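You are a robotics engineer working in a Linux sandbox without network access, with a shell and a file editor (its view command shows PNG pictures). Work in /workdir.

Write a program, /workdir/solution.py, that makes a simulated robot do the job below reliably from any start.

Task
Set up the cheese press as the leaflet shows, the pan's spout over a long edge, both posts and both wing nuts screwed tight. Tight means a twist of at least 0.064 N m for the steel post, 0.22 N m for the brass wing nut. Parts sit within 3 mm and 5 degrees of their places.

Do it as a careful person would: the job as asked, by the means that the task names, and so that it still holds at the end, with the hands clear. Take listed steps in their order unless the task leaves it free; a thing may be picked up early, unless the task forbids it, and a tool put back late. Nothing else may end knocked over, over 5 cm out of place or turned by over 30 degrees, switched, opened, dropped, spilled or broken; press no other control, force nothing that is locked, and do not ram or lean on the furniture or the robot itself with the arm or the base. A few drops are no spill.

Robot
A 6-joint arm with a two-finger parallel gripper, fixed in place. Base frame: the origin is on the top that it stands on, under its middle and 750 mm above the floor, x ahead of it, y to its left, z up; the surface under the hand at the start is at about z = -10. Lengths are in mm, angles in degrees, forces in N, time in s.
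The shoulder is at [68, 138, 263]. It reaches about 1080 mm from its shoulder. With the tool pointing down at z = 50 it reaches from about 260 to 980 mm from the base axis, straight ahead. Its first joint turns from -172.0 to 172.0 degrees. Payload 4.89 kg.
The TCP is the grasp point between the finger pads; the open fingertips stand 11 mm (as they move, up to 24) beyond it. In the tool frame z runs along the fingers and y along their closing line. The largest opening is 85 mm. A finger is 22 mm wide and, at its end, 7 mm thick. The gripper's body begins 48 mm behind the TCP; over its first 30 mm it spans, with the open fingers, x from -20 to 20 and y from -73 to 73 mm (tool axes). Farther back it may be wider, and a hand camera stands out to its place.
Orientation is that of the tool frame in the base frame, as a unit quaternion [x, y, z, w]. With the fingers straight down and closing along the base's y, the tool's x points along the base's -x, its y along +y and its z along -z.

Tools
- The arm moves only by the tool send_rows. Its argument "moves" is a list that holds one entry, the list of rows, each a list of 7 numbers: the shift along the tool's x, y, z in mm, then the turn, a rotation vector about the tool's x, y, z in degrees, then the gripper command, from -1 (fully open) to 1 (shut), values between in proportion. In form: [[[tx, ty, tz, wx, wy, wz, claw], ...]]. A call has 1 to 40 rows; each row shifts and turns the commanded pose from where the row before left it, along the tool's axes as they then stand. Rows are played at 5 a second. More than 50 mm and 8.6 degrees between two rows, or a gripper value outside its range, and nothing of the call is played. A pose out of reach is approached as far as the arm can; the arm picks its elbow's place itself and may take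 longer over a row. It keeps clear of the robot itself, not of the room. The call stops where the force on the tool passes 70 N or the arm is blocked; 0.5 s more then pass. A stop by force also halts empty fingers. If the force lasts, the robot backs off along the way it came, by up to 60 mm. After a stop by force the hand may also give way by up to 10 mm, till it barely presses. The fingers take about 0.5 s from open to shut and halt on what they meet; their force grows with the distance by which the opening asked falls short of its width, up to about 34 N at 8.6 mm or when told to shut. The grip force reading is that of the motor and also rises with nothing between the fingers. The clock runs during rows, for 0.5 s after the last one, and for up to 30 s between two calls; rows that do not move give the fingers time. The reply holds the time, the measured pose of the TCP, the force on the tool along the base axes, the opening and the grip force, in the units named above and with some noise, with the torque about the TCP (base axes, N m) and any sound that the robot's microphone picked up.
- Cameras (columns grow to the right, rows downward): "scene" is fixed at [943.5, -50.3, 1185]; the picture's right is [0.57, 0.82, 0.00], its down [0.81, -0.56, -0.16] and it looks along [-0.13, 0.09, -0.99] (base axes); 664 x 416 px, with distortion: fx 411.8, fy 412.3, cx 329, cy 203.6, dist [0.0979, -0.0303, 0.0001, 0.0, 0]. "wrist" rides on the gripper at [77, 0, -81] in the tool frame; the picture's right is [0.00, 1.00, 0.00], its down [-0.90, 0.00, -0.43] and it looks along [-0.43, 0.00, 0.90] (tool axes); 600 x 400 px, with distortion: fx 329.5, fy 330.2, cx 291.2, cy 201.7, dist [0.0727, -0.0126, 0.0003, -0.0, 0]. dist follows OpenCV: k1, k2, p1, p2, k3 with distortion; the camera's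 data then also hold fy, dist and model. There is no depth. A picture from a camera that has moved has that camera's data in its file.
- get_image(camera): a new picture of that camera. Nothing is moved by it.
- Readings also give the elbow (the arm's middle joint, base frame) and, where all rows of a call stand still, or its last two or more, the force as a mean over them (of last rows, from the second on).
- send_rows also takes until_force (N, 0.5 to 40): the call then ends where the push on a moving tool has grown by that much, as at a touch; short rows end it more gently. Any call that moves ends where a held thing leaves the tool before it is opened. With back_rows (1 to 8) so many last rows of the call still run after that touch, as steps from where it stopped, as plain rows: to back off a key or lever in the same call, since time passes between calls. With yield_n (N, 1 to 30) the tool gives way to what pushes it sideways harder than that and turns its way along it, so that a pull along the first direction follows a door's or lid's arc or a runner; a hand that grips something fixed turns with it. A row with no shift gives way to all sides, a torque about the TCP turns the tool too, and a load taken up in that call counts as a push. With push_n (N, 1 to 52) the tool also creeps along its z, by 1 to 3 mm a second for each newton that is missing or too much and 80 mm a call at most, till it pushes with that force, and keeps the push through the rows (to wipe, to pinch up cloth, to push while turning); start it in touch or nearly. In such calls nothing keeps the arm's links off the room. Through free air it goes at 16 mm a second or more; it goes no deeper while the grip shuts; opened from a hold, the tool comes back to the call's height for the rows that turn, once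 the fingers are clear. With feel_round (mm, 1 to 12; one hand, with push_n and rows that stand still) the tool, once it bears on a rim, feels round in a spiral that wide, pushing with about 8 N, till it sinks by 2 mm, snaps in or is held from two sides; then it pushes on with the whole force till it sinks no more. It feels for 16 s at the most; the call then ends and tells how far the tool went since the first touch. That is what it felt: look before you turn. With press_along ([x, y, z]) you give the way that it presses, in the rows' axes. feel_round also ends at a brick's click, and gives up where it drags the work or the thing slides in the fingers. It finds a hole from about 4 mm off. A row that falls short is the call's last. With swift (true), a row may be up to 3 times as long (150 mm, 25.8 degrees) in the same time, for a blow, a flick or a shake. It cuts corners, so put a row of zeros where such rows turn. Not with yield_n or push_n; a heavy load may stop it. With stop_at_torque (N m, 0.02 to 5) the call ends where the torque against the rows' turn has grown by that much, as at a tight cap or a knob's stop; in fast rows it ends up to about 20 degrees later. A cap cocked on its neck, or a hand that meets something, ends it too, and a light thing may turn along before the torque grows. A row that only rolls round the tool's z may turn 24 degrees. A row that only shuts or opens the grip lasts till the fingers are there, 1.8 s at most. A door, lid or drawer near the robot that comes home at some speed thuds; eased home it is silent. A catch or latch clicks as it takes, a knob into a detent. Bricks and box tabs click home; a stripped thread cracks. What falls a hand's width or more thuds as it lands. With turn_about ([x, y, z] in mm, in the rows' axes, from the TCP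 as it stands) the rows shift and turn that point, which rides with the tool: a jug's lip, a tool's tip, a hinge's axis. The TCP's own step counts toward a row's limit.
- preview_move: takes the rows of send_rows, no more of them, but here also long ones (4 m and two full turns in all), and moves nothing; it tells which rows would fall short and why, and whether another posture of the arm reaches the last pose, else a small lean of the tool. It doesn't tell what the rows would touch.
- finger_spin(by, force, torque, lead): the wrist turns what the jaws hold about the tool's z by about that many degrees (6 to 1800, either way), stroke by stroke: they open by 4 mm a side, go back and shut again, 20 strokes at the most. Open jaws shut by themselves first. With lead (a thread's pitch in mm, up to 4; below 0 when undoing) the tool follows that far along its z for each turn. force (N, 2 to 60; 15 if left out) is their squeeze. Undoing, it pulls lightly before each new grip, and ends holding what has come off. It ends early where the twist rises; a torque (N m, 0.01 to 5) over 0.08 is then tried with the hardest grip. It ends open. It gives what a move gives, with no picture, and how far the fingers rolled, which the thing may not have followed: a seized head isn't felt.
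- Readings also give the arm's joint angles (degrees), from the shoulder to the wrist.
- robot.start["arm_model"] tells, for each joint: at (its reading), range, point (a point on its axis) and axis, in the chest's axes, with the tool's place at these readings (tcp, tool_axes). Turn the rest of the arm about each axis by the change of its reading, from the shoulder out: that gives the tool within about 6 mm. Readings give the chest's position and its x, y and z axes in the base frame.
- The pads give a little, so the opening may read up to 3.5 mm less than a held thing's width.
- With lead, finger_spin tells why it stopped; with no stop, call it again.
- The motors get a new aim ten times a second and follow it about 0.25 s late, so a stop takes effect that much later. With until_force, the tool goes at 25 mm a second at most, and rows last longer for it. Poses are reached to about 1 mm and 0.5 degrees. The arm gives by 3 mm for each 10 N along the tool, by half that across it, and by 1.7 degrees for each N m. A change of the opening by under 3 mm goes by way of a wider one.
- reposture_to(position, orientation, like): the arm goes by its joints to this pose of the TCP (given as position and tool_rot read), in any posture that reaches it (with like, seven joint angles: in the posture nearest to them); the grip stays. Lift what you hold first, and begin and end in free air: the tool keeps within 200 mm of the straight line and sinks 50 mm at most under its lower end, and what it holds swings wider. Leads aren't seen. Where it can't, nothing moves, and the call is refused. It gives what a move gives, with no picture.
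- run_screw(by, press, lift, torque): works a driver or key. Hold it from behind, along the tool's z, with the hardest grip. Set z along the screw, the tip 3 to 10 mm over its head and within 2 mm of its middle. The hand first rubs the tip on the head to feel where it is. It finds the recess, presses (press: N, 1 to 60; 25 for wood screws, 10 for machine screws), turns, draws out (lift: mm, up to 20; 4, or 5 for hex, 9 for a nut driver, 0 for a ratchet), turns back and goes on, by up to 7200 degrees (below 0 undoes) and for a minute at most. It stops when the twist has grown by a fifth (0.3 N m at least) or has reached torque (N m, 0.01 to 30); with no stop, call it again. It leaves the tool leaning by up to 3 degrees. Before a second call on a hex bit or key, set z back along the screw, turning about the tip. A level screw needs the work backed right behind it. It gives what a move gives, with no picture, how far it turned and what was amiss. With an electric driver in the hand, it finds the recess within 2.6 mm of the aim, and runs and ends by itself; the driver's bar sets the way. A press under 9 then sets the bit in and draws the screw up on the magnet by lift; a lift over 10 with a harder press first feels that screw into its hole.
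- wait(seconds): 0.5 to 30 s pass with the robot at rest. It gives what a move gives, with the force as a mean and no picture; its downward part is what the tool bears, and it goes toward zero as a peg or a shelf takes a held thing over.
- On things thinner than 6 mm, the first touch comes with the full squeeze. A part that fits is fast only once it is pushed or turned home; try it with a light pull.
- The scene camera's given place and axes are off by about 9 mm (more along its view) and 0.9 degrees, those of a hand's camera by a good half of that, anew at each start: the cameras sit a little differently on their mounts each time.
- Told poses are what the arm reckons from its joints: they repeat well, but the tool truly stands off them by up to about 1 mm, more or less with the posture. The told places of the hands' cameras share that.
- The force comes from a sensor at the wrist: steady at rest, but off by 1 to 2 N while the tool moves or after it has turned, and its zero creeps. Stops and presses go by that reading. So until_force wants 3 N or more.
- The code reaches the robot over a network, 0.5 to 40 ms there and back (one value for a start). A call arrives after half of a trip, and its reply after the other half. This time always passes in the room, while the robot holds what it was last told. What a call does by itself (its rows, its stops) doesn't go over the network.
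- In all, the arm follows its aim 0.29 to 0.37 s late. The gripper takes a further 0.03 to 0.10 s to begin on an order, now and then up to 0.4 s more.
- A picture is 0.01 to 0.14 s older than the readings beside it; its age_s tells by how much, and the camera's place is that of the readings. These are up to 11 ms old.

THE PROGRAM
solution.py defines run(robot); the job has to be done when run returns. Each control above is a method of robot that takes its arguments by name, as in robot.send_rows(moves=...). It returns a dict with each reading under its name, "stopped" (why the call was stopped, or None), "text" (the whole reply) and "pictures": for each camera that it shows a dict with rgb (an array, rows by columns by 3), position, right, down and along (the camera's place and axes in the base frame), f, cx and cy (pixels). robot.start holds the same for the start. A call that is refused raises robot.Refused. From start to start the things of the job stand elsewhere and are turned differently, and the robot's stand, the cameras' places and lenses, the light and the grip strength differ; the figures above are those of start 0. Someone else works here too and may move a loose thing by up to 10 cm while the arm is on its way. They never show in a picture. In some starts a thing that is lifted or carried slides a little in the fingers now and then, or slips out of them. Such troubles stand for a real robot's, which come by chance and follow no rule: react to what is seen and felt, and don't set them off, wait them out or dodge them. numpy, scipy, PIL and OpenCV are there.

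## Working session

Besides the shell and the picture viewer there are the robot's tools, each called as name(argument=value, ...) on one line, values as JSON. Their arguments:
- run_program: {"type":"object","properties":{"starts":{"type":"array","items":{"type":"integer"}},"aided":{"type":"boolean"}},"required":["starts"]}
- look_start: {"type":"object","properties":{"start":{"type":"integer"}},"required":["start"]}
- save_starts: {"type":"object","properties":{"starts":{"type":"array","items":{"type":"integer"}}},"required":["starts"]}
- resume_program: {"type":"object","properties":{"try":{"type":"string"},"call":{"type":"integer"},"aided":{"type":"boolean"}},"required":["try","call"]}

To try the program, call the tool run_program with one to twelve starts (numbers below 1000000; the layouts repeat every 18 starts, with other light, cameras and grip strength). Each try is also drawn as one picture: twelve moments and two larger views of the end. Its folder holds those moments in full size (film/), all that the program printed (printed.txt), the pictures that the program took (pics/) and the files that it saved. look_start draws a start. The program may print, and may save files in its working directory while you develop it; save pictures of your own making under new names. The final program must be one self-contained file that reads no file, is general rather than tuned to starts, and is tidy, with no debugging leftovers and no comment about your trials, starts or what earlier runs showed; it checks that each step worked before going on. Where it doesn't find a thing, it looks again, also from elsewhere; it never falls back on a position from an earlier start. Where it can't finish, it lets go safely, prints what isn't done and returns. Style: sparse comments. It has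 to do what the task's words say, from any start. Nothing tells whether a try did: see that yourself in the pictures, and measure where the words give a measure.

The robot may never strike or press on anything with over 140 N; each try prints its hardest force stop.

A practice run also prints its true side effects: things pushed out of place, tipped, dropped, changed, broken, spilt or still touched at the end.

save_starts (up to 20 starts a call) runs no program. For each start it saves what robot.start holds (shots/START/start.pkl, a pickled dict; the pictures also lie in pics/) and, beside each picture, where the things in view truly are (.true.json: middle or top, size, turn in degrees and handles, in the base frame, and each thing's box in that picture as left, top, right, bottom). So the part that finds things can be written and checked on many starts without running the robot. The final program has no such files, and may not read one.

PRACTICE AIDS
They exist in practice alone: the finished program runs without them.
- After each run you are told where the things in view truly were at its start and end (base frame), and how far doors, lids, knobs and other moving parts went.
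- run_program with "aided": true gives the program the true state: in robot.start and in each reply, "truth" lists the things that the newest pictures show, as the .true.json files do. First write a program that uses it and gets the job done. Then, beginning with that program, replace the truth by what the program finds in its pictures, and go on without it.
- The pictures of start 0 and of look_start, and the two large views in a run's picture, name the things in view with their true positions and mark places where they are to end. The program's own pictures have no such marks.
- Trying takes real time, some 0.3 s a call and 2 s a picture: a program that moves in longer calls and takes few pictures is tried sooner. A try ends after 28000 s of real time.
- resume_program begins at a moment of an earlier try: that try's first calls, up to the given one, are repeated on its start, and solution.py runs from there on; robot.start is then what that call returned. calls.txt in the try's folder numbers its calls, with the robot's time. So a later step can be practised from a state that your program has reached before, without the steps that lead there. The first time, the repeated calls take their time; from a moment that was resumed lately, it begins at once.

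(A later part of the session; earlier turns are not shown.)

```bash
cd /workdir && wc -l src/*.py && cat src/a_shapes.py src/b_vision.py
```

```text
  318 src/a_shapes.py
  268 src/b_vision.py
   86 src/c_arm.py
  168 src/d_hand.py
  313 src/e_bench.py
  431 src/f_job.py
 1584 total
"""Assembles the cheese press: posts, pan, mold, follower, pusher, bar, springs, yoke, washers, nuts.

Lengths are in mm and angles in degrees. Poses are 4x4 matrices in the base frame; a part's own
frame has its origin in the middle of its underside.
"""
from collections import namedtuple
from contextlib import suppress
from functools import lru_cache
from itertools import islice, product

import cv2
import numpy as np
from scipy.spatial.transform import Rotation

X, Y, Z = np.eye(3)
BOARD, BED_TOP, POST_SPAN = 8.0, 25.0, 95.0


class Trouble(Exception):
    """A step did not work out."""


# ---------------------------------------------------------------- geometry

def sin(angle):
    return np.sin(np.radians(angle))


def cos(angle):
    return np.cos(np.radians(angle))


def atan(y, x):
    return np.degrees(np.arctan2(y, x))


def wrap(angle, period=360.0):
    return (angle + period / 2) % period - period / 2


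def norm(v):
    return np.linalg.norm(v, axis=-1)


def unit(v):
    return v / (norm(v)[..., None] + 1e-12)


def shift(x=0.0, y=0.0, z=0.0):
    pose = np.eye(4)
    pose[:3, 3] = x, y, z
    return pose


def turn(vector):
    pose = np.eye(4)
    pose[:3, :3] = cv2.Rodrigues(np.radians(np.asarray(vector, float)))[0]
    return pose


def inverse(pose):
    return np.linalg.inv(pose)


def apply(pose, points):
    return np.asarray(points) @ pose[:3, :3].T + pose[:3, 3]


def nudged(pose, by, spin=(0, 0, 0)):
    """The pose shifted along, and turned on the spot about, the base axes."""
    out = turn(spin) @ pose
    out[:3, 3] = pose[:3, 3] + by
    return out


def rotation_between(a, b):
    return Rotation.from_matrix(a[:3, :3].T @ b[:3, :3]).as_rotvec(degrees=True)


def swing(a, b):
    """The shortest rotation vector that takes direction a to direction b."""
    axis = np.cross(a, b)
    return unit(axis) * atan(norm(axis), a @ b)


def heading(pose):
    return atan(pose[1, 0], pose[0, 0])


def tilt(pose):
    return atan(norm(pose[:2, 2]), pose[2, 2])


def upright(pose):
    return shift(*pose[:3, 3]) @ turn(Z * heading(pose))


def lean(tool):
    return 180.0 - tilt(tool)


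def apart(a, b, axes=3):
    return norm(a[:axes, 3] - b[:axes, 3])


def downward(yaw, pitch=0.0):
    """Tool orientation; a positive pitch swings the fingertips toward the camera's side."""
    return turn(Z * yaw) @ turn(Y * (180.0 + pitch))


def segment(a, b, step):
    count = int(np.clip(round(norm(b - a) / step), 1, 26))
    points = a + (np.arange(count)[:, None] + 0.5) / count * (b - a)
    return np.hstack([points, np.tile(unit(b - a), (count, 1))])


def slab(start, ray, low, high):
    ray = np.where(abs(ray) < 1e-9, 1e-9, ray)
    a, b = (low - start) / ray, (high - start) / ray
    return np.minimum(a, b), np.maximum(a, b)


class Tube:
    """An upright cylinder with an optional bore; with no height it is a mere circle."""

    def __init__(self, radius, bottom, top, bore=0.0, at=(0.0, 0.0)):
        self.radius, self.bottom, self.top, self.bore = radius, bottom, top, bore
        self.at = np.array([*at, 0.0])

    def ring(self, radius, z, step):
        angle = np.linspace(0, 360, max(12, int(2 * np.pi * radius / step)), endpoint=False)
        out = np.column_stack([cos(angle), sin(angle), 0 * angle])
        return np.hstack([self.at + radius * out + Z * z, np.cross(Z, out)])

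    def edges(self, step):
        return [self.ring(r, z, step) for r in (self.radius, self.bore) if r for z in {self.bottom, self.top}]

    def limbs(self, eye, step):
        toward = (eye - self.at) * [1, 1, 0]
        if self.top == self.bottom or norm(toward) <= self.radius * 1.01:
            return []
        near = self.radius / norm(toward)
        side = np.array([-toward[1], toward[0], 0]) / norm(toward) * np.sqrt(1 - near ** 2)
        feet = [self.at + self.radius * (near * unit(toward) + s * side) for s in (-1, 1)]
        return [segment(foot + Z * self.bottom, foot + Z * self.top, step) for foot in feet]

    def skin(self, step):
        levels = np.linspace(self.bottom, self.top, int((self.top - self.bottom) / step) + 2)
        rings = [(self.radius, z) for z in levels] + [(r, self.top) for r in np.arange(self.bore, self.radius, step)]
        return np.vstack([self.ring(r, z, step)[::1 if r > 8 else 2, :3] for r, z in rings])

    def crossed(self, start, ray):
        near, far = slab(start[:, 2], ray[:, 2], self.bottom, self.top)
        p, d = start[:, :2] - self.at[:2], ray[:, :2]
        a, b, c = (d * d).sum(1) + 1e-12, (p * d).sum(1), (p * p).sum(1)

        def within(radius):
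            root = np.sqrt(np.maximum(b * b - a * (c - radius ** 2), 0))
            return np.maximum(np.minimum(far, (root - b) / a).clip(0, 1) - np.maximum(near, (-root - b) / a).clip(0, 1), 0)
        return within(self.radius) - within(self.bore)


class Circle(Tube):
    """A level circle that counts for more than its length."""

    def __init__(self, radius, z):
        super().__init__(radius, z, z)

    def edges(self, step):
        return [self.ring(self.radius, self.top, step / 3)]


class Box:
    def __init__(self, xs, ys, zs, frame=np.eye(4)):
        self.low, self.high = np.sort(np.array([xs, ys, zs], float)).T
        self.frame, self.back = frame, inverse(frame)
        self.corners = apply(frame, list(product(*zip(self.low, self.high))))

    def edges(self, step):
        return [segment(self.corners[i], self.corners[i | bit], step)
                for i in range(8) for bit in (1, 2, 4) if not i & bit]

    def limbs(self, eye, step):
        return []

    def skin(self, step):
        ticks = [np.linspace(a, b, int((b - a) / (2.5 * step)) + 2) for a, b in zip(self.low, self.high)]
        return np.vstack([apply(self.frame, list(product(*ticks))), np.vstack(self.edges(step))[:, :3]])

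    def crossed(self, start, ray):
        near, far = slab(apply(self.back, start), ray @ self.frame[:3, :3], self.low, self.high)
        return np.maximum(far.min(1).clip(0, 1) - near.max(1).clip(0, 1), 0)

    def distance(self, points):
        local = apply(self.back, points)
        out = np.maximum(self.low - local, local - self.high)
        return norm(np.maximum(out, 0)) + np.minimum(out.max(-1), 0)


class Plate:
    """A convex outline in the xz plane, with a thickness along y."""

    def __init__(self, outline, thickness):
        self.ring = np.insert(np.array(outline, float), 1, 0, axis=1)
        self.sides = list(zip(self.ring, np.roll(self.ring, 1, 0)))
        self.half = Y * thickness / 2
        normals = unit(np.cross(self.ring - np.roll(self.ring, 1, 0), Y))
        normals *= np.sign(normals[0] @ (self.ring[0] - self.ring.mean(0)))
        self.normals = np.vstack([normals, Y, -Y])
        self.reaches = np.append((normals * self.ring).sum(1), [thickness / 2] * 2)

    def edges(self, step):
        return [segment(a + face, b + face, step) for a, b in self.sides for face in (self.half, -self.half)]

    def limbs(self, eye, step):
        return []

    def skin(self, step):
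        return np.vstack([self.ring + self.half, self.ring - self.half])

    def crossed(self, start, ray):
        pace = ray @ self.normals.T + 1e-9
        meets = (self.reaches - start @ self.normals.T) / pace
        return np.maximum(np.where(pace > 0, meets, 1).min(1).clip(0, 1) - np.where(pace < 0, meets, 0).max(1).clip(0, 1), 0)


class Wire:
    def __init__(self, start, end):
        self.start, self.end = np.array(start, float), np.array(end, float)

    def edges(self, step):
        return [segment(self.start, self.end, step)]

    def limbs(self, eye, step):
        return []

    def crossed(self, start, ray):
        return np.zeros(len(start))


class Shape:
    """A union of solids. Edges are rows of a point and the edge's direction there."""

    def __init__(self, step, *solids):
        self.step, self.solids = step, solids
        self.edges = np.vstack([e for solid in solids for e in solid.edges(step)])
        self.bounds = Box(*zip(self.edges[:, :3].min(0), self.edges[:, :3].max(0)))
        self.height = self.bounds.high[2]
        self.middle = Z * self.height / 2
        self.radius = norm(self.edges[:, :3] - self.middle).max()
        self._skin = None

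    @property
    def skin(self):
        if self._skin is None:
            self._skin = np.vstack([solid.skin(max(8.0, 1.2 * self.step)) for solid in self.solids])
        return self._skin

    def hides(self, pose, points, eye, depth=0.6):
        back = inverse(pose)
        start = apply(back, points)
        ray = apply(back, eye) - start
        return sum(solid.crossed(start, ray) for solid in self.solids) * norm(ray) > depth

    def holds(self, pose, points):
        start = apply(inverse(pose), points)
        return sum(solid.crossed(start, 0.1 + 0 * start) for solid in self.solids) > 0.5

    def outline(self, pose, eye):
        """The edges seen from the eye, in the shape's frame."""
        eye = apply(inverse(pose), eye)
        edges = np.vstack([self.edges] + [e for solid in self.solids for e in solid.limbs(eye, self.step)])
        return edges[~self.hides(np.eye(4), edges[:, :3], eye)]


def bar_shape(width, height):
    holes = [Tube(5.8, z, z, at=(x, 0)) for x in (-POST_SPAN, POST_SPAN) for z in (0, height)]
    return Shape(1.6, Box((-115, 115), (-width / 2, width / 2), (0, height)), *holes)


def fingertip(opening):
    """How far the fingertips stand beyond the TCP."""
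    return np.sqrt(57.15 ** 2 - (opening / 2 - 6) ** 2) - 33.15


@lru_cache
def finger_boxes(opening):
    half, tip = opening / 2, fingertip(opening)
    spans = [(11, 0, 7, 38, 0), (11, 5, 18, 72, 5), (14, 10, 36, 72, 38), (18, 25, max(50, 73 - half), 90, 52)]
    return [Box((-x, x), (side * (half + a), side * min(half + b, 75)), (tip - c, tip - d))
< truncated lines 320-333 >
...0)) for x in (-POST_SPAN, POST_SPAN)],
                 *[Tube(2.5, BED_TOP, 33, at=at) for at in product((-34.5, 34.5), (-60, 60))]),
    'post': Shape(2.5, Tube(10, 0, 35), Tube(4.8, 35, 184), Circle(4.9, 139), Circle(4.2, 185)),
    'pan': Shape(5, Tube(65, 0, 20, bore=61.3), Tube(60.5, 0, 4),
                 *[Tube(2.2, 4, 10, at=at) for at in product((-38, 38), (-38, 38))], *SPOUT.solids),
    'mold': Shape(5, Tube(50, 0, 70, bore=47), Tube(47, 0, 42)),
    'follower': Shape(4, Tube(46, 0, 10), Tube(13, 10, 34)),
    'pusher': Shape(3, Tube(24, 0, 45)),
    'bar': bar_shape(36, 16),
    'spring': Shape(1.8, Tube(9.8, 0.5, 31, bore=6.8)),
    'yoke': bar_shape(30, 12),
    'washer': Shape(1.5, Tube(13, 0, 5, bore=5.35)),
    'nut': Shape(1.5, Tube(9.5, 0, 12, bore=5), *[Plate(WING * [s, 1], 4) for s in (-1, 1)]),
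    'leaflet': Shape(10, Box((-210, 210), (0, 306), (-1.5, 1.5), CARD)),
}


# ---------------------------------------------------------------- vision

MOUNT = shift(77, 0, -81.5) @ turn(Y * -25.48) @ turn(Z * 90)
Sighting = namedtuple('Sighting', 'pose score seen')


def told_pose(picture):
    pose = shift(*picture['position'])
    axes = np.column_stack([picture['right'], picture['down'], picture['along']])
    pose[:3, :3] = Rotation.from_matrix(axes).as_matrix()
    return pose


def sample(image, pixels):
    grid = np.asarray(pixels, np.float32).reshape(len(pixels), -1, 2)
    values = cv2.remap(image, grid, None, cv2.INTER_LINEAR, borderMode=cv2.BORDER_REPLICATE)
    return values.reshape(*np.shape(pixels)[:-1], *image.shape[2:])


def edge_field(image, grain):
    """Per pixel, the edge normal's doubled angle as a vector whose length tends to 1 at clear edges."""
    gx, gy = (cv2.Scharr(image, cv2.CV_32F, *order) / 32 for order in ((1, 0), (0, 1)))
    xx, yy, xy = (gx * gx).mean(2), (gy * gy).mean(2), (gx * gy).mean(2)
    return np.dstack([xx - yy, 2 * xy]) / (xx + yy + np.float32(grain ** 2))[..., None]


class Camera:
    def __init__(self, mount):
        self.mount = mount


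class View:
    """A picture with the pose of what carries its camera, and the boxes there that block it."""

    def __init__(self, picture, carrier, camera, blinds=()):
        self.picture, self.carrier, self.camera, self.rgb = picture, carrier, camera, picture['rgb']
        self.focal = np.array([picture['f'], picture.get('fy', picture['f'])])
        self.centre = np.array([picture['cx'], picture['cy']])
        self.lens = picture.get('dist', np.zeros(5))
        self.image = cv2.GaussianBlur(np.sqrt(self.rgb.astype(np.float32) + 40) * 28, (0, 0), 0.6)
        self.free = np.zeros(self.rgb.shape[:2], np.float32)
        self.free[4:-3, 3:-3] = 1
        for box in blinds:
            points = apply(carrier, box.skin(8))
            pixels = self.project(points[apply(inverse(self.pose), points)[:, 2] > 20])
            if len(pixels) > 2:
                cv2.fillConvexPoly(self.free, cv2.convexHull(pixels.clip(-3000, 3000).astype(np.int32)), 0)
        self.free = cv2.erode(self.free, np.ones((5, 5)))
        slope = np.sqrt((np.diff(self.image, axis=0)[:, 1:] ** 2 + np.diff(self.image, axis=1)[1:] ** 2).mean(2))
        self.grain = 1.2 + 1.2 * np.percentile(slope, 40)
        self.field = edge_field(self.image, self.grain)

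    @property
    def pose(self):
        return self.carrier @ self.camera.mount

    @property
    def eye(self):
        return self.pose[:3, 3]

    def project(self, points, mount_change=None):
        pose = self.pose if mount_change is None else self.pose @ mount_change
        local = (points - pose[:3, 3]) @ pose[:3, :3]
        x, y = np.moveaxis(local[..., :2] / np.maximum(local[..., 2:], 1e-3), -1, 0).clip(-9, 9)
        k1, k2, p1, p2 = self.lens[:4]
        r = np.minimum(x * x + y * y, 1.6)
        gain = 1 + k1 * r + k2 * r * r + 2 * p1 * y + 2 * p2 * x
        return np.stack([x * gain + p2 * r, y * gain + p1 * r], -1) * self.focal + self.centre

    def shows(self, points):
        return sample(self.free, self.project(points)) > 0.5

    def visible(self, shape, pose, others):
        """The shape's edges that this picture can show, and their share of its outline."""
        edges = shape.outline(pose, self.eye)
        points = apply(pose, edges[:, :3])
        keep = self.shows(points)
        for other, place in others:
            keep &= ~other.hides(place, points, self.eye, 2.0)
        return edges[keep], keep.mean()

    def trace(self, edges, pose, reach, mount_change=None):
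        """For each model edge: its pixel, its normal, the way to the picture's edge and that edge's clarity."""
        points = apply(pose, edges[:, :3])
        pixels = self.project(points, mount_change)
        along = unit(self.project(points + 0.3 * edges[:, 3:] @ pose[:3, :3].T, mount_change) - pixels)
        normal = along[:, ::-1] * [1, -1]
        steps = np.arange(-reach - 1, reach + 1.1, 0.5)
        line = pixels[:, None] + steps[:, None] * normal[:, None]
        profile = sum(sample(self.image, line + k * along[:, None]) for k in (-1, 0, 1)) / 3
        slope = np.sqrt(((profile[:, 2:] - profile[:, :-2]) ** 2).mean(2))
        left, mid, right = slope[:, :-2], slope[:, 1:-1], slope[:, 2:]
        doubled = np.column_stack([normal[:, 0] ** 2 - normal[:, 1] ** 2, 2 * normal[:, 0] * normal[:, 1]])
        clarity = (sample(self.field, line[:, 2:-2]) * doubled[:, None]).sum(2).clip(0) * (mid >= left) * (mid > right)
        ways = steps[2:-2] + (0.25 * (right - left) / np.maximum(2 * mid - left - right, 1e-6)).clip(-0.3, 0.3)
        best = np.arange(len(edges)), (clarity * mid ** 0.25 * np.exp(-(ways / reach) ** 2)).argmax(1)
        return pixels, normal, ways[best], clarity[best]


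def adjust(tracks, spread, reaches):
    """Robust least squares on the distances between model edges and picture edges.

    A track is (view, shape, place, others), where place maps the parameters to the shape's pose
    and to a change of the camera's mount. spread is how far each parameter is expected to move.
    """
    spread = np.array(spread, float)
    values = np.zeros(len(spread))
    for reach in reaches:
        normal_matrix, pull = np.diag(spread ** -2.0), -values / spread ** 2
        for view, shape, place, others in tracks:
            pose, change = place(values)
            edges, _ = view.visible(shape, pose, others)
            if len(edges) < 6:
                continue
            pixels, normal, way, clarity = view.trace(edges, pose, reach, change)
            moved = [place(values + d) for d in np.eye(len(values)) * 0.02]
            slopes = np.column_stack([((view.project(apply(p, edges[:, :3]), c) - pixels) * normal).sum(1) / 0.02
                                      for p, c in moved])
            weight = clarity ** 2 / (1 + (way / (0.4 * reach)) ** 2) ** 2
            normal_matrix += slopes.T * weight @ slopes
            pull += slopes.T @ (weight * way)
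        values += np.linalg.solve(normal_matrix, pull)
    return values


def judge(views, shape, pose, others=(), upright_weight=1.0):
    """How well the picture that agrees least bears the pose out."""
    scores, shares = [], []
    for view in views:
        edges, share = view.visible(shape, pose, others)
        shares.append(share)
        if len(edges) >= 10:
            _, normal, way, clarity = view.trace(edges, pose, 2)
            scores.append(np.average(clarity * np.exp(-(way / 1.3) ** 2), weights=normal ** 2 @ [upright_weight, 1] + 1e-9))
    return Sighting(pose, min(scores, default=0.0), max(shares))


def best_of(sightings):
    return max(sightings, key=lambda sighting: sighting.score)


def paleness(view, shape, pose):
    """The share of a slab's upper outline along which it is paler than its surroundings."""
    face = shape.solids[0]
    ring = apply(pose, face.corners[[1, 3, 7, 5]])
    points = np.vstack([segment(a, b, 10)[:, :3] for a, b in zip(ring, np.roll(ring, 1, 0))])
    points = points[view.shows(points)]
    if len(points) < 10:
        return 0.0
    outward = unit(points - ring.mean(0))
    inside, outside = (sample(view.image[..., 2], view.project(points + way * outward)) for way in (-8, 12))
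    return np.mean(inside > 1.07 * outside)


def spout_bearing(views, pose):
    """How far from where the pan's pose has it a grey tongue sticks out over the wood; None if none does."""
    angles = np.arange(-180, 180, 2.0)
    patch = np.array(list(product((-7, 0, 7, -22, 22), (-74, -79, -84), [5])))
    points = np.vstack([apply(pose @ turn(Z * angle), patch) for angle in angles])
    contrasts = []
    for view in views:
        colour = sample(view.image, view.project(points))
        grey = (colour[:, 2] / colour[:, 0]).reshape(-1, 5, 3).mean(2)
        shown = view.shows(points).reshape(len(angles), -1).all(1)
        contrasts.append(shown * (grey[:, :3].mean(1) - grey[:, 3:].max(1)))
    contrast = np.max(contrasts, 0)
    return angles[contrast.argmax()] if contrast.max() > 0.09 else None


def fit(views, shape, pose, others=(), spread=(5, 5, 1, 0, 0, 5), reaches=(4, 3, 3, 2, 2, 2), frame=None):
    """Refines a pose by shifts along and turns about the frame's axes (by default the base's, at the shape)."""
    frame = shift(*apply(pose, shape.middle)) if frame is None else frame
    free, local = np.flatnonzero(spread), inverse(frame) @ pose

    def place(values):
        full = np.zeros(6)
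        full[free] = values
        return frame @ shift(*full[:3]) @ turn(full[3:]) @ local, None
    values = adjust([(view, shape, place, others) for view in views], np.array(spread)[free], reaches)
    return judge(views, shape, place(values)[0], others)


def search(view, shape, stances, centre, span, count=6):
    """The likeliest poses for a shape that stands in one of the stances within span of the centre."""
    eye = view.eye
    level = np.mean([apply(stance, shape.middle)[2] for stance in stances])
    depth = eye[2] - level
    pitch = max(norm(eye - [*centre[:2], level]) / view.focal[0], 0.5, shape.radius / 80)
    top = max(apply(stance, shape.bounds.corners)[:, 2].max() for stance in stances)
    if eye[2] - top < 40:
        return []
    margin = span + max(abs(apply(stance, shape.bounds.corners)[:, :2]).max() for stance in stances)
    limits = np.array([(centre[:2] + s * margin - eye[:2]) * depth / (eye[2] - z)
                       for s in (-1, 1) for z in (top, 2 * level - top)]).clip(-2.5 * depth, 2.5 * depth)
    corner = limits.min(0)
    xs, ys = (np.arange(a, b + 4 * pitch, pitch) for a, b in zip(corner, limits.max(0)))
    pixels = view.project(eye + np.dstack([*np.meshgrid(xs, ys), np.full((len(ys), len(xs)), -depth)]))
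    blur = 0.4 * norm(pixels[len(ys) // 2, len(xs) // 2] - pixels[len(ys) // 2, len(xs) // 2 + 1])
    field = edge_field(sample(cv2.GaussianBlur(view.image, (0, 0), np.clip(blur, 0.2, 3)), pixels), 1.3 * view.grain)
    bins = np.array([cv2.dilate((field @ np.float32([cos(45 * k), sin(45 * k)])).clip(0) ** 2, np.ones((2, 2)))
                     for k in range(8)])
    bins = np.where(sample(view.free, pixels) > 0.5, bins - 0.4 * np.roll(bins, 4, 0), np.float32(0.15))

    stride = 1.5 * pitch
    ticks = np.arange(-span, span + stride, stride)
    tile = max(8, int(depth * (0.12 if top - level > 50 else 0.35) / stride))
    tiles = np.array_split(np.arange(len(ticks)), -(-len(ticks) // tile))
    scores = np.zeros((len(ticks), len(ticks)), np.float32)
    chosen = np.zeros(scores.shape, int)
    for rows, columns in product(tiles, tiles):
        gx, gy = centre[0] + ticks[columns], centre[1] + ticks[rows]
        if not view.shows(np.array(list(product(gx[::max(1, len(gx) // 3)], gy[::max(1, len(gy) // 3)], [level])))).any():
            continue
        window = np.s_[rows[0]:rows[-1] + 1, columns[0]:columns[-1] + 1]
        for index, stance in enumerate(stances):
            edges = shape.outline(shift(gx.mean(), gy.mean()) @ stance, eye)
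            edges = edges[np.linspace(0, len(edges) - 1, min(len(edges), 80)).astype(int)]
            points, tangents = apply(stance, edges[:, :3]) - eye, edges[:, 3:] @ stance[:3, :3].T
            flat = tangents[:, :2] - (points[:, :2] + [gx.mean(), gy.mean()]) * tangents[:, 2:] / points[:, 2:]
            which = np.round(atan(flat[:, 0], -flat[:, 1]) / 22.5).astype(int) % 8
            gain = -depth / points[:, 2:]
            ix = (((points[:, :1] + gx) * gain - corner[0]) / pitch + 1).astype(np.int32).clip(0, len(xs) - 1)
            iy = (((points[:, 1:2] + gy) * gain - corner[1]) / pitch + 1).astype(np.int32).clip(0, len(ys) - 1)
            found = bins.take(((which[:, None] * len(ys) + iy) * len(xs))[:, :, None] + ix[:, None, :]).mean(0)
            chosen[window][found > scores[window]] = index
            scores[window] = np.maximum(scores[window], found)
    poses, gap = [], max(2, int(0.2 * min(shape.radius, 60) / stride))
    while len(poses) < count and scores.max() > 0.17:
        row, column = np.unravel_index(scores.argmax(), scores.shape)
        poses.append(shift(centre[0] + ticks[column], centre[1] + ticks[row]) @ stances[chosen[row, column]])
        scores[max(0, row - gap):row + gap + 1, max(0, column - gap):column + gap + 1] = 0
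    return poses


def finger_view(views):
    """The mean of pictures taken with the hand wide open, in which little but the fingers stays sharp."""
    return View({**views[0].picture, 'rgb': np.mean([view.rgb for view in views], 0)}, np.eye(4), views[0].camera)


def calibrate_roughly(views):
    """Shifts the hand camera's mount to where the fingers look as they do."""
    view = finger_view(views)
    view.camera.mount = MOUNT
    ticks = np.linspace(-12, 12, 31)
    offsets = np.array(list(product(ticks, ticks, 2 * ticks))) @ MOUNT[:3, :3].T
    edges = FINGERS.edges[::2]
    pixels = view.project(edges[:, :3] + offsets[:, None])
    ax, ay = np.moveaxis(unit(view.project(edges[:, :3] + edges[:, 3:] + offsets[:, None]) - pixels), -1, 0)
    field = sample(cv2.GaussianBlur(edge_field(view.image, 8), (0, 0), 1.5) * view.free[..., None], pixels)
    agreement = (field[..., 0] * (ay * ay - ax * ax) - field[..., 1] * 2 * ax * ay).mean(1)
    view.camera.mount = shift(*-offsets[agreement.argmax()]) @ MOUNT
    calibrate(views)


def calibrate(views, bed=None):
    """Refines the mount on the fingers, and on the bed if its pose is roughly known; gives the bed's pose."""
    def change(values):
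        return shift(*values[:3]) @ turn(values[3:6])

    def place(values):
        return nudged(bed, values[6:9], Z * values[9]), change(values)
    tracks = [(finger_view(views), FINGERS, lambda values: (np.eye(4), change(values)), ())]
    tracks += [(view, SHAPES['bed'], place, ()) for view in views if bed is not None]
    best = adjust(tracks, [3] * 3 + [0.5] * 3 + [9] * 3 + [3], (5, 4, 4, 3, 3, 2, 2, 2))
    views[0].camera.mount = views[0].camera.mount @ change(best)
    return None if bed is None else place(best)[0]
```

```bash
cd /workdir && cat src/c_arm.py src/d_hand.py
```

```text
# ---------------------------------------------------------------- reach and clearance

Posture = namedtuple('Posture', 'azimuth bend roll links')
ROLL_RANGE = 170.0


class Kinematics:
    """The arm in its elbow-up posture, with its links as capsules."""

    def __init__(self, start):
        model = start['arm_model']
        points = np.array(model['point']) + start['chest position']
        side = np.array(model['axis'][1])
        flat = points - np.outer(points @ side, side)
        self.origin = points[0]
        self.offsets = (points[[1, 4, 5]] - points[0]) @ side
        self.upper, self.fore = norm(flat[3] - flat[1]), norm(flat[4] - flat[3])
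        self.wrist = abs((points[6] - points[5]) @ model['axis'][5])
        self.hand = (np.add(model['tcp'], start['chest position']) - points[5]) @ model['axis'][6]

    def shoulder(self, azimuth):
        return self.origin, self.origin + (self.offsets[0] + 20) * np.array([-sin(azimuth), cos(azimuth), 0]), 60

    def posture(self, tool):
        knuckle = tool[:3, 3] - self.hand * tool[:3, 2] - self.origin
        radial = knuckle[:2] @ knuckle[:2] - self.offsets[2] ** 2
        if radial < 200 ** 2:
            return None
        azimuth = atan(knuckle[1], knuckle[0]) - atan(self.offsets[2], np.sqrt(radial))
        out, side = np.array([[cos(azimuth), sin(azimuth), 0], [-sin(azimuth), cos(azimuth), 0]])
        if abs(side @ tool[:3, 2]) > sin(65):
            return None
        wrist = knuckle - self.offsets[2] * side - self.wrist * unit(Z * (out @ tool[:3, 2]) - out * tool[2, 2])
        fold = (wrist @ wrist - self.upper ** 2 - self.fore ** 2) / (2 * self.upper * self.fore)
        if not cos(160) < fold < cos(12):
            return None
        bend = np.degrees(np.arccos(fold))
        rise = atan(wrist[2], wrist @ out) + atan(self.fore * sin(bend), self.upper + self.fore * cos(bend))
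        elbow = self.upper * (out * cos(rise) + Z * sin(rise))
        a, b, c = np.outer(self.offsets, side)
        links = [(a, elbow + a, 50), (elbow + 25 * side, elbow + a + 10 * side, 55),
                 (elbow + b, wrist + b, 38), (wrist - 15 * side, wrist + c, 40), (wrist + c, knuckle, 42),
                 (knuckle - 20 * tool[:3, 2], knuckle + 90 * tool[:3, 2], 40)]
        roll = atan(side @ tool[:3, 0], side @ tool[:3, 1])
        links = [(p + self.origin, q + self.origin, r) for p, q, r in links]
        return Posture(azimuth, bend, roll, [(*self.shoulder(azimuth)[:2], 55)] + links)

    def clearance(self, tool, boxes, cloud, floor):
        """The least gap that arm and hand leave to the cloud; far below zero if out of reach."""
        posture = self.posture(tool)
        if posture is None or abs(posture.roll) > ROLL_RANGE:
            return -999.0
        gap = min(apply(tool, box.corners)[:, 2].min() for box in PALM) - floor
        if not len(cloud):
            return gap
        top = cloud[:, 2].max()
        for p, q, radius in posture.links:
            low = min(p[2], q[2]) - radius
            gap = min(gap, low - floor)
            if low - 40 < top:
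                near = cloud[cloud[:, 2] > low - 40] - p
                along = (near @ (q - p) / ((q - p) @ (q - p))).clip(0, 1)
                gap = min(gap, norm(near - along[:, None] * (q - p)).min() - radius)
        local = (cloud - tool[:3, 3]) @ tool[:3, :3]
        corners = np.vstack([box.corners for box in boxes])
        local = local[((local > corners.min(0) - 30) & (local < corners.max(0) + 30)).all(1)]
        return min([gap, 30.0] + [box.distance(local).min() for box in boxes if len(local)])

    def unwound(self, tool):
        """The tool's lean as a rotation vector, and its yaw as the last joint has to wind it."""
        bow = swing(-Z, tool[:3, 2])
        yaw = heading(turn(-bow) @ tool) + 180
        posture = self.posture(tool)
        about = posture.azimuth - posture.roll if posture else 0.0
        return np.array([*tool[:3, 3], *bow[:2], about + wrap(yaw - about)])

    def between(self, start, end, step, angle, ease=False):
        a, b = self.unwound(start), self.unwound(end)
        count = int(np.ceil(max(norm(b[:3] - a[:3]) / step, (norm(b[3:5] - a[3:5]) + abs(b[5] - a[5])) / angle, 0.1)))
        pace = np.ones(count)
        if ease and count > 1:
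            pace = np.array([0.3, 0.7, *pace[2:], 0.7, 0.3])
        states = a + np.cumsum(pace)[:, None] / pace.sum() * (b - a)
        return [shift(*s[:3]) @ turn([s[3], s[4], 0]) @ downward(s[5]) for s in states]


# ---------------------------------------------------------------- motion

class Dropped(Trouble):
    """The fingers have lost what they held."""


class Arm:
    def __init__(self, robot):
        self.robot, self.reply = robot, robot.start
        self.kinematics = Kinematics(robot.start)
        self.camera = Camera(MOUNT)
        self.width = 85.0
        self.held_width = None

    @property
    def tool(self):
        pose = shift(*self.reply['position'])
        pose[:3, :3] = Rotation.from_quat(self.reply['tool_rot']).as_matrix()
        return pose

    @property
    def opening(self):
        return self.reply['opening']

    def call(self, control, **arguments):
        self.reply = getattr(self.robot, control)(**arguments)
        return self.reply

    def play(self, poses, hold=0, **options):
        """Runs through the poses; tells whether the run was cut short."""
        claw = float(np.clip(1 - 2 * self.width / 85, -1, 1))
        rows = [[*map(float, (inverse(a) @ b)[:3, 3]), *map(float, rotation_between(a, b)), claw]
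                for a, b in zip([self.tool, *poses], poses)] + [[0.0] * 6 + [claw]] * hold
        for first in range(0, len(rows), 40):
            self.call('send_rows', moves=[rows[first:first + 40]], **options)
            cut = bool(self.reply['stopped']) or 'out of reach' in self.reply['text']
            if self.held_width and self.opening < 0.4 * self.held_width:
                self.held_width = None
                raise Dropped('it left the fingers')
            if cut:
                return True
        return False

    def follow(self, waypoints, step=40.0, angle=8.0, hold=0):
        poses = []
        for a, b in zip([self.tool, *waypoints], waypoints):
            poses += self.kinematics.between(a, b, step, angle, ease=True)
        if self.play(poses, hold):
            raise Trouble(f"the arm was held up: {self.reply['stopped'] or 'out of reach'}")

    def settle(self, goal):
        for _ in range(2):
            if apart(self.tool, goal, 2) > 0.35 or apart(self.tool, goal) > 1 or norm(rotation_between(self.tool, goal)) > 0.5:
                self.probe(goal, 8, 4)

    def probe(self, goal, force, step=1.0):
        """Moves toward the goal until the tool meets something; tells whether it did."""
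        return self.play(self.kinematics.between(self.tool, goal, step, 3), until_force=force)

    def grip(self, width):
        self.held_width = None
        if width != self.width or abs(self.opening - width) > 3:
            self.width = width
            self.play([], 1)

    def take(self, width):
        """Shuts the fingers; tells whether they hold something of about that width."""
        self.grip(0)
        if abs(self.opening - width) < min(3, 0.6 * width):
            self.held_width = width
        return bool(self.held_width)

    def twist(self, axis=None):
        """The torque that resists a clockwise turn about an upright axis, by default that through the TCP.

        The sensor reads true only after a short guarded move.
        """
        replies = [self.call('wait', seconds=0.5) for _ in range(2)]
        lever = np.zeros(3) if axis is None else (self.tool[:3, 3] - axis) / 1000
        return np.mean([reply['torque'][2] + np.cross(lever, reply['contact_force'])[2] for reply in replies])

    def idle_twist(self, axis=None):
        self.roll(0.5, 1, stop_at_torque=1)
        return self.twist(axis)

    def roll(self, angle, step, lead=0.0, **options):
        """Turns about the tool's axis, within the last joint's range; tells how far."""
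        before = self.reply['joint angles'][-1]
        angle = np.clip(before + angle, 2 - ROLL_RANGE, ROLL_RANGE - 2) - before
        parts = np.linspace(0, angle, int(abs(angle) / step) + 2)[1:]
        self.play([self.tool @ shift(z=lead * part / 360) @ turn(Z * part) for part in parts], **options)
        return self.reply['joint angles'][-1] - before

    def turn_until(self, torque, idle, limit, lead):
        """Screws what is held until it resists with the torque; tells how far it turned and whether it does."""
        turned, twist = 0.0, 0.0
        for count in range(40):
            if twist >= torque or turned > limit - 3 or self.reply['joint angles'][-1] > ROLL_RANGE - 5:
                break
            if count % 5 == 0 and twist < 0.5 * torque:
                turned += self.roll(limit - turned, 3, lead, stop_at_torque=0.7 * torque)
                twist = self.twist() - idle
            turned += self.roll(0.2 + 2.5 * max(torque - twist, 0), 3, lead, stop_at_torque=1)
            twist = self.twist() - idle
        return turned, twist >= torque

    def holds_twist(self, torque, axis):
        """Grips the upright rod between the fingers and tells whether it withstands the torque."""
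        gape, idle, twist = self.width, self.idle_twist(axis), 0.0
        self.grip(0)
        start = self.tool
        for angle in np.cumsum(np.linspace(0.8, 3, 16)):
            pushed = self.probe(shift(*axis) @ turn(Z * -angle) @ shift(*-axis) @ start, 10, 4)
            twist = self.twist(axis) - idle
            if twist >= torque or pushed:
                break
        self.grip(gape)
        return twist >= torque

    def wrist_view(self):
        picture = self.robot.get_image(camera='wrist')['pictures']['wrist']
        tool = told_pose(picture) @ inverse(MOUNT)
        tool[:3, 3] = self.reply['position']
        return View(picture, tool, self.camera, finger_boxes(self.opening))

    def scene_view(self):
        picture = self.robot.get_image(camera='scene')['pictures']['scene']
        return View(picture, told_pose(picture), Camera(np.eye(4)))

    def raised(self, pose, z, pull):
        """The pose at another height, drawn in toward the base by pull or as far as reach needs."""
        inward = unit((self.kinematics.origin - pose[:3, 3]) * [1, 1, 0])
        for extra in range(0, 300, 10):
            out = nudged(pose, inward * (pull + extra) + Z * (z - pose[2, 3]))
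            posture = self.kinematics.posture(out)
            if posture and posture.bend > 18:
                return out
        return nudged(pose, Z * (z - pose[2, 3]))

    def route(self, goal, boxes, cloud, floor, margin=14.0):
        """Waypoints up, across and down to the goal, as low as leaves the margin; None if there are none."""
        start = self.tool

        def gap(pose):
            return self.kinematics.clearance(pose, boxes, cloud, floor)

        def hang(pose):
            return pose[2, 3] - min(apply(pose, box.corners)[:, 2].min() for box in boxes)

        ends = [(end, min(gap(end), margin) - 1) for end in (start, goal)]

        def clear(a, b):
            poses = self.kinematics.between(a, b, 14, 7)
            return all(gap(pose) >= min(margin, *(max(least, -8) + 0.05 * apart(pose, end, 2) for end, least in ends))
                       for pose in poses[::4] + poses[2::4] + poses[1::2])

        lowest = max(start[2, 3], goal[2, 3])
        if apart(start, goal, 2) > 90:
            lowest = max(lowest, floor + 85 + max(hang(start), hang(goal)))
        elif clear(start, goal):
            return [goal]
        for rise, pull in sorted(product((0, 25, 50, 80, 120, 170, 230), (0, 70, 150)), key=sum):
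            a, b = (self.raised(end, lowest + rise, pull * (norm(end[:2, 3]) > 600)) for end in (start, goal))
            if clear(a, b) and clear(start, a) and clear(b, goal):
                return [p for p, end in ((a, start), (b, goal)) if apart(p, end) > 2] + [goal]
        return None
```

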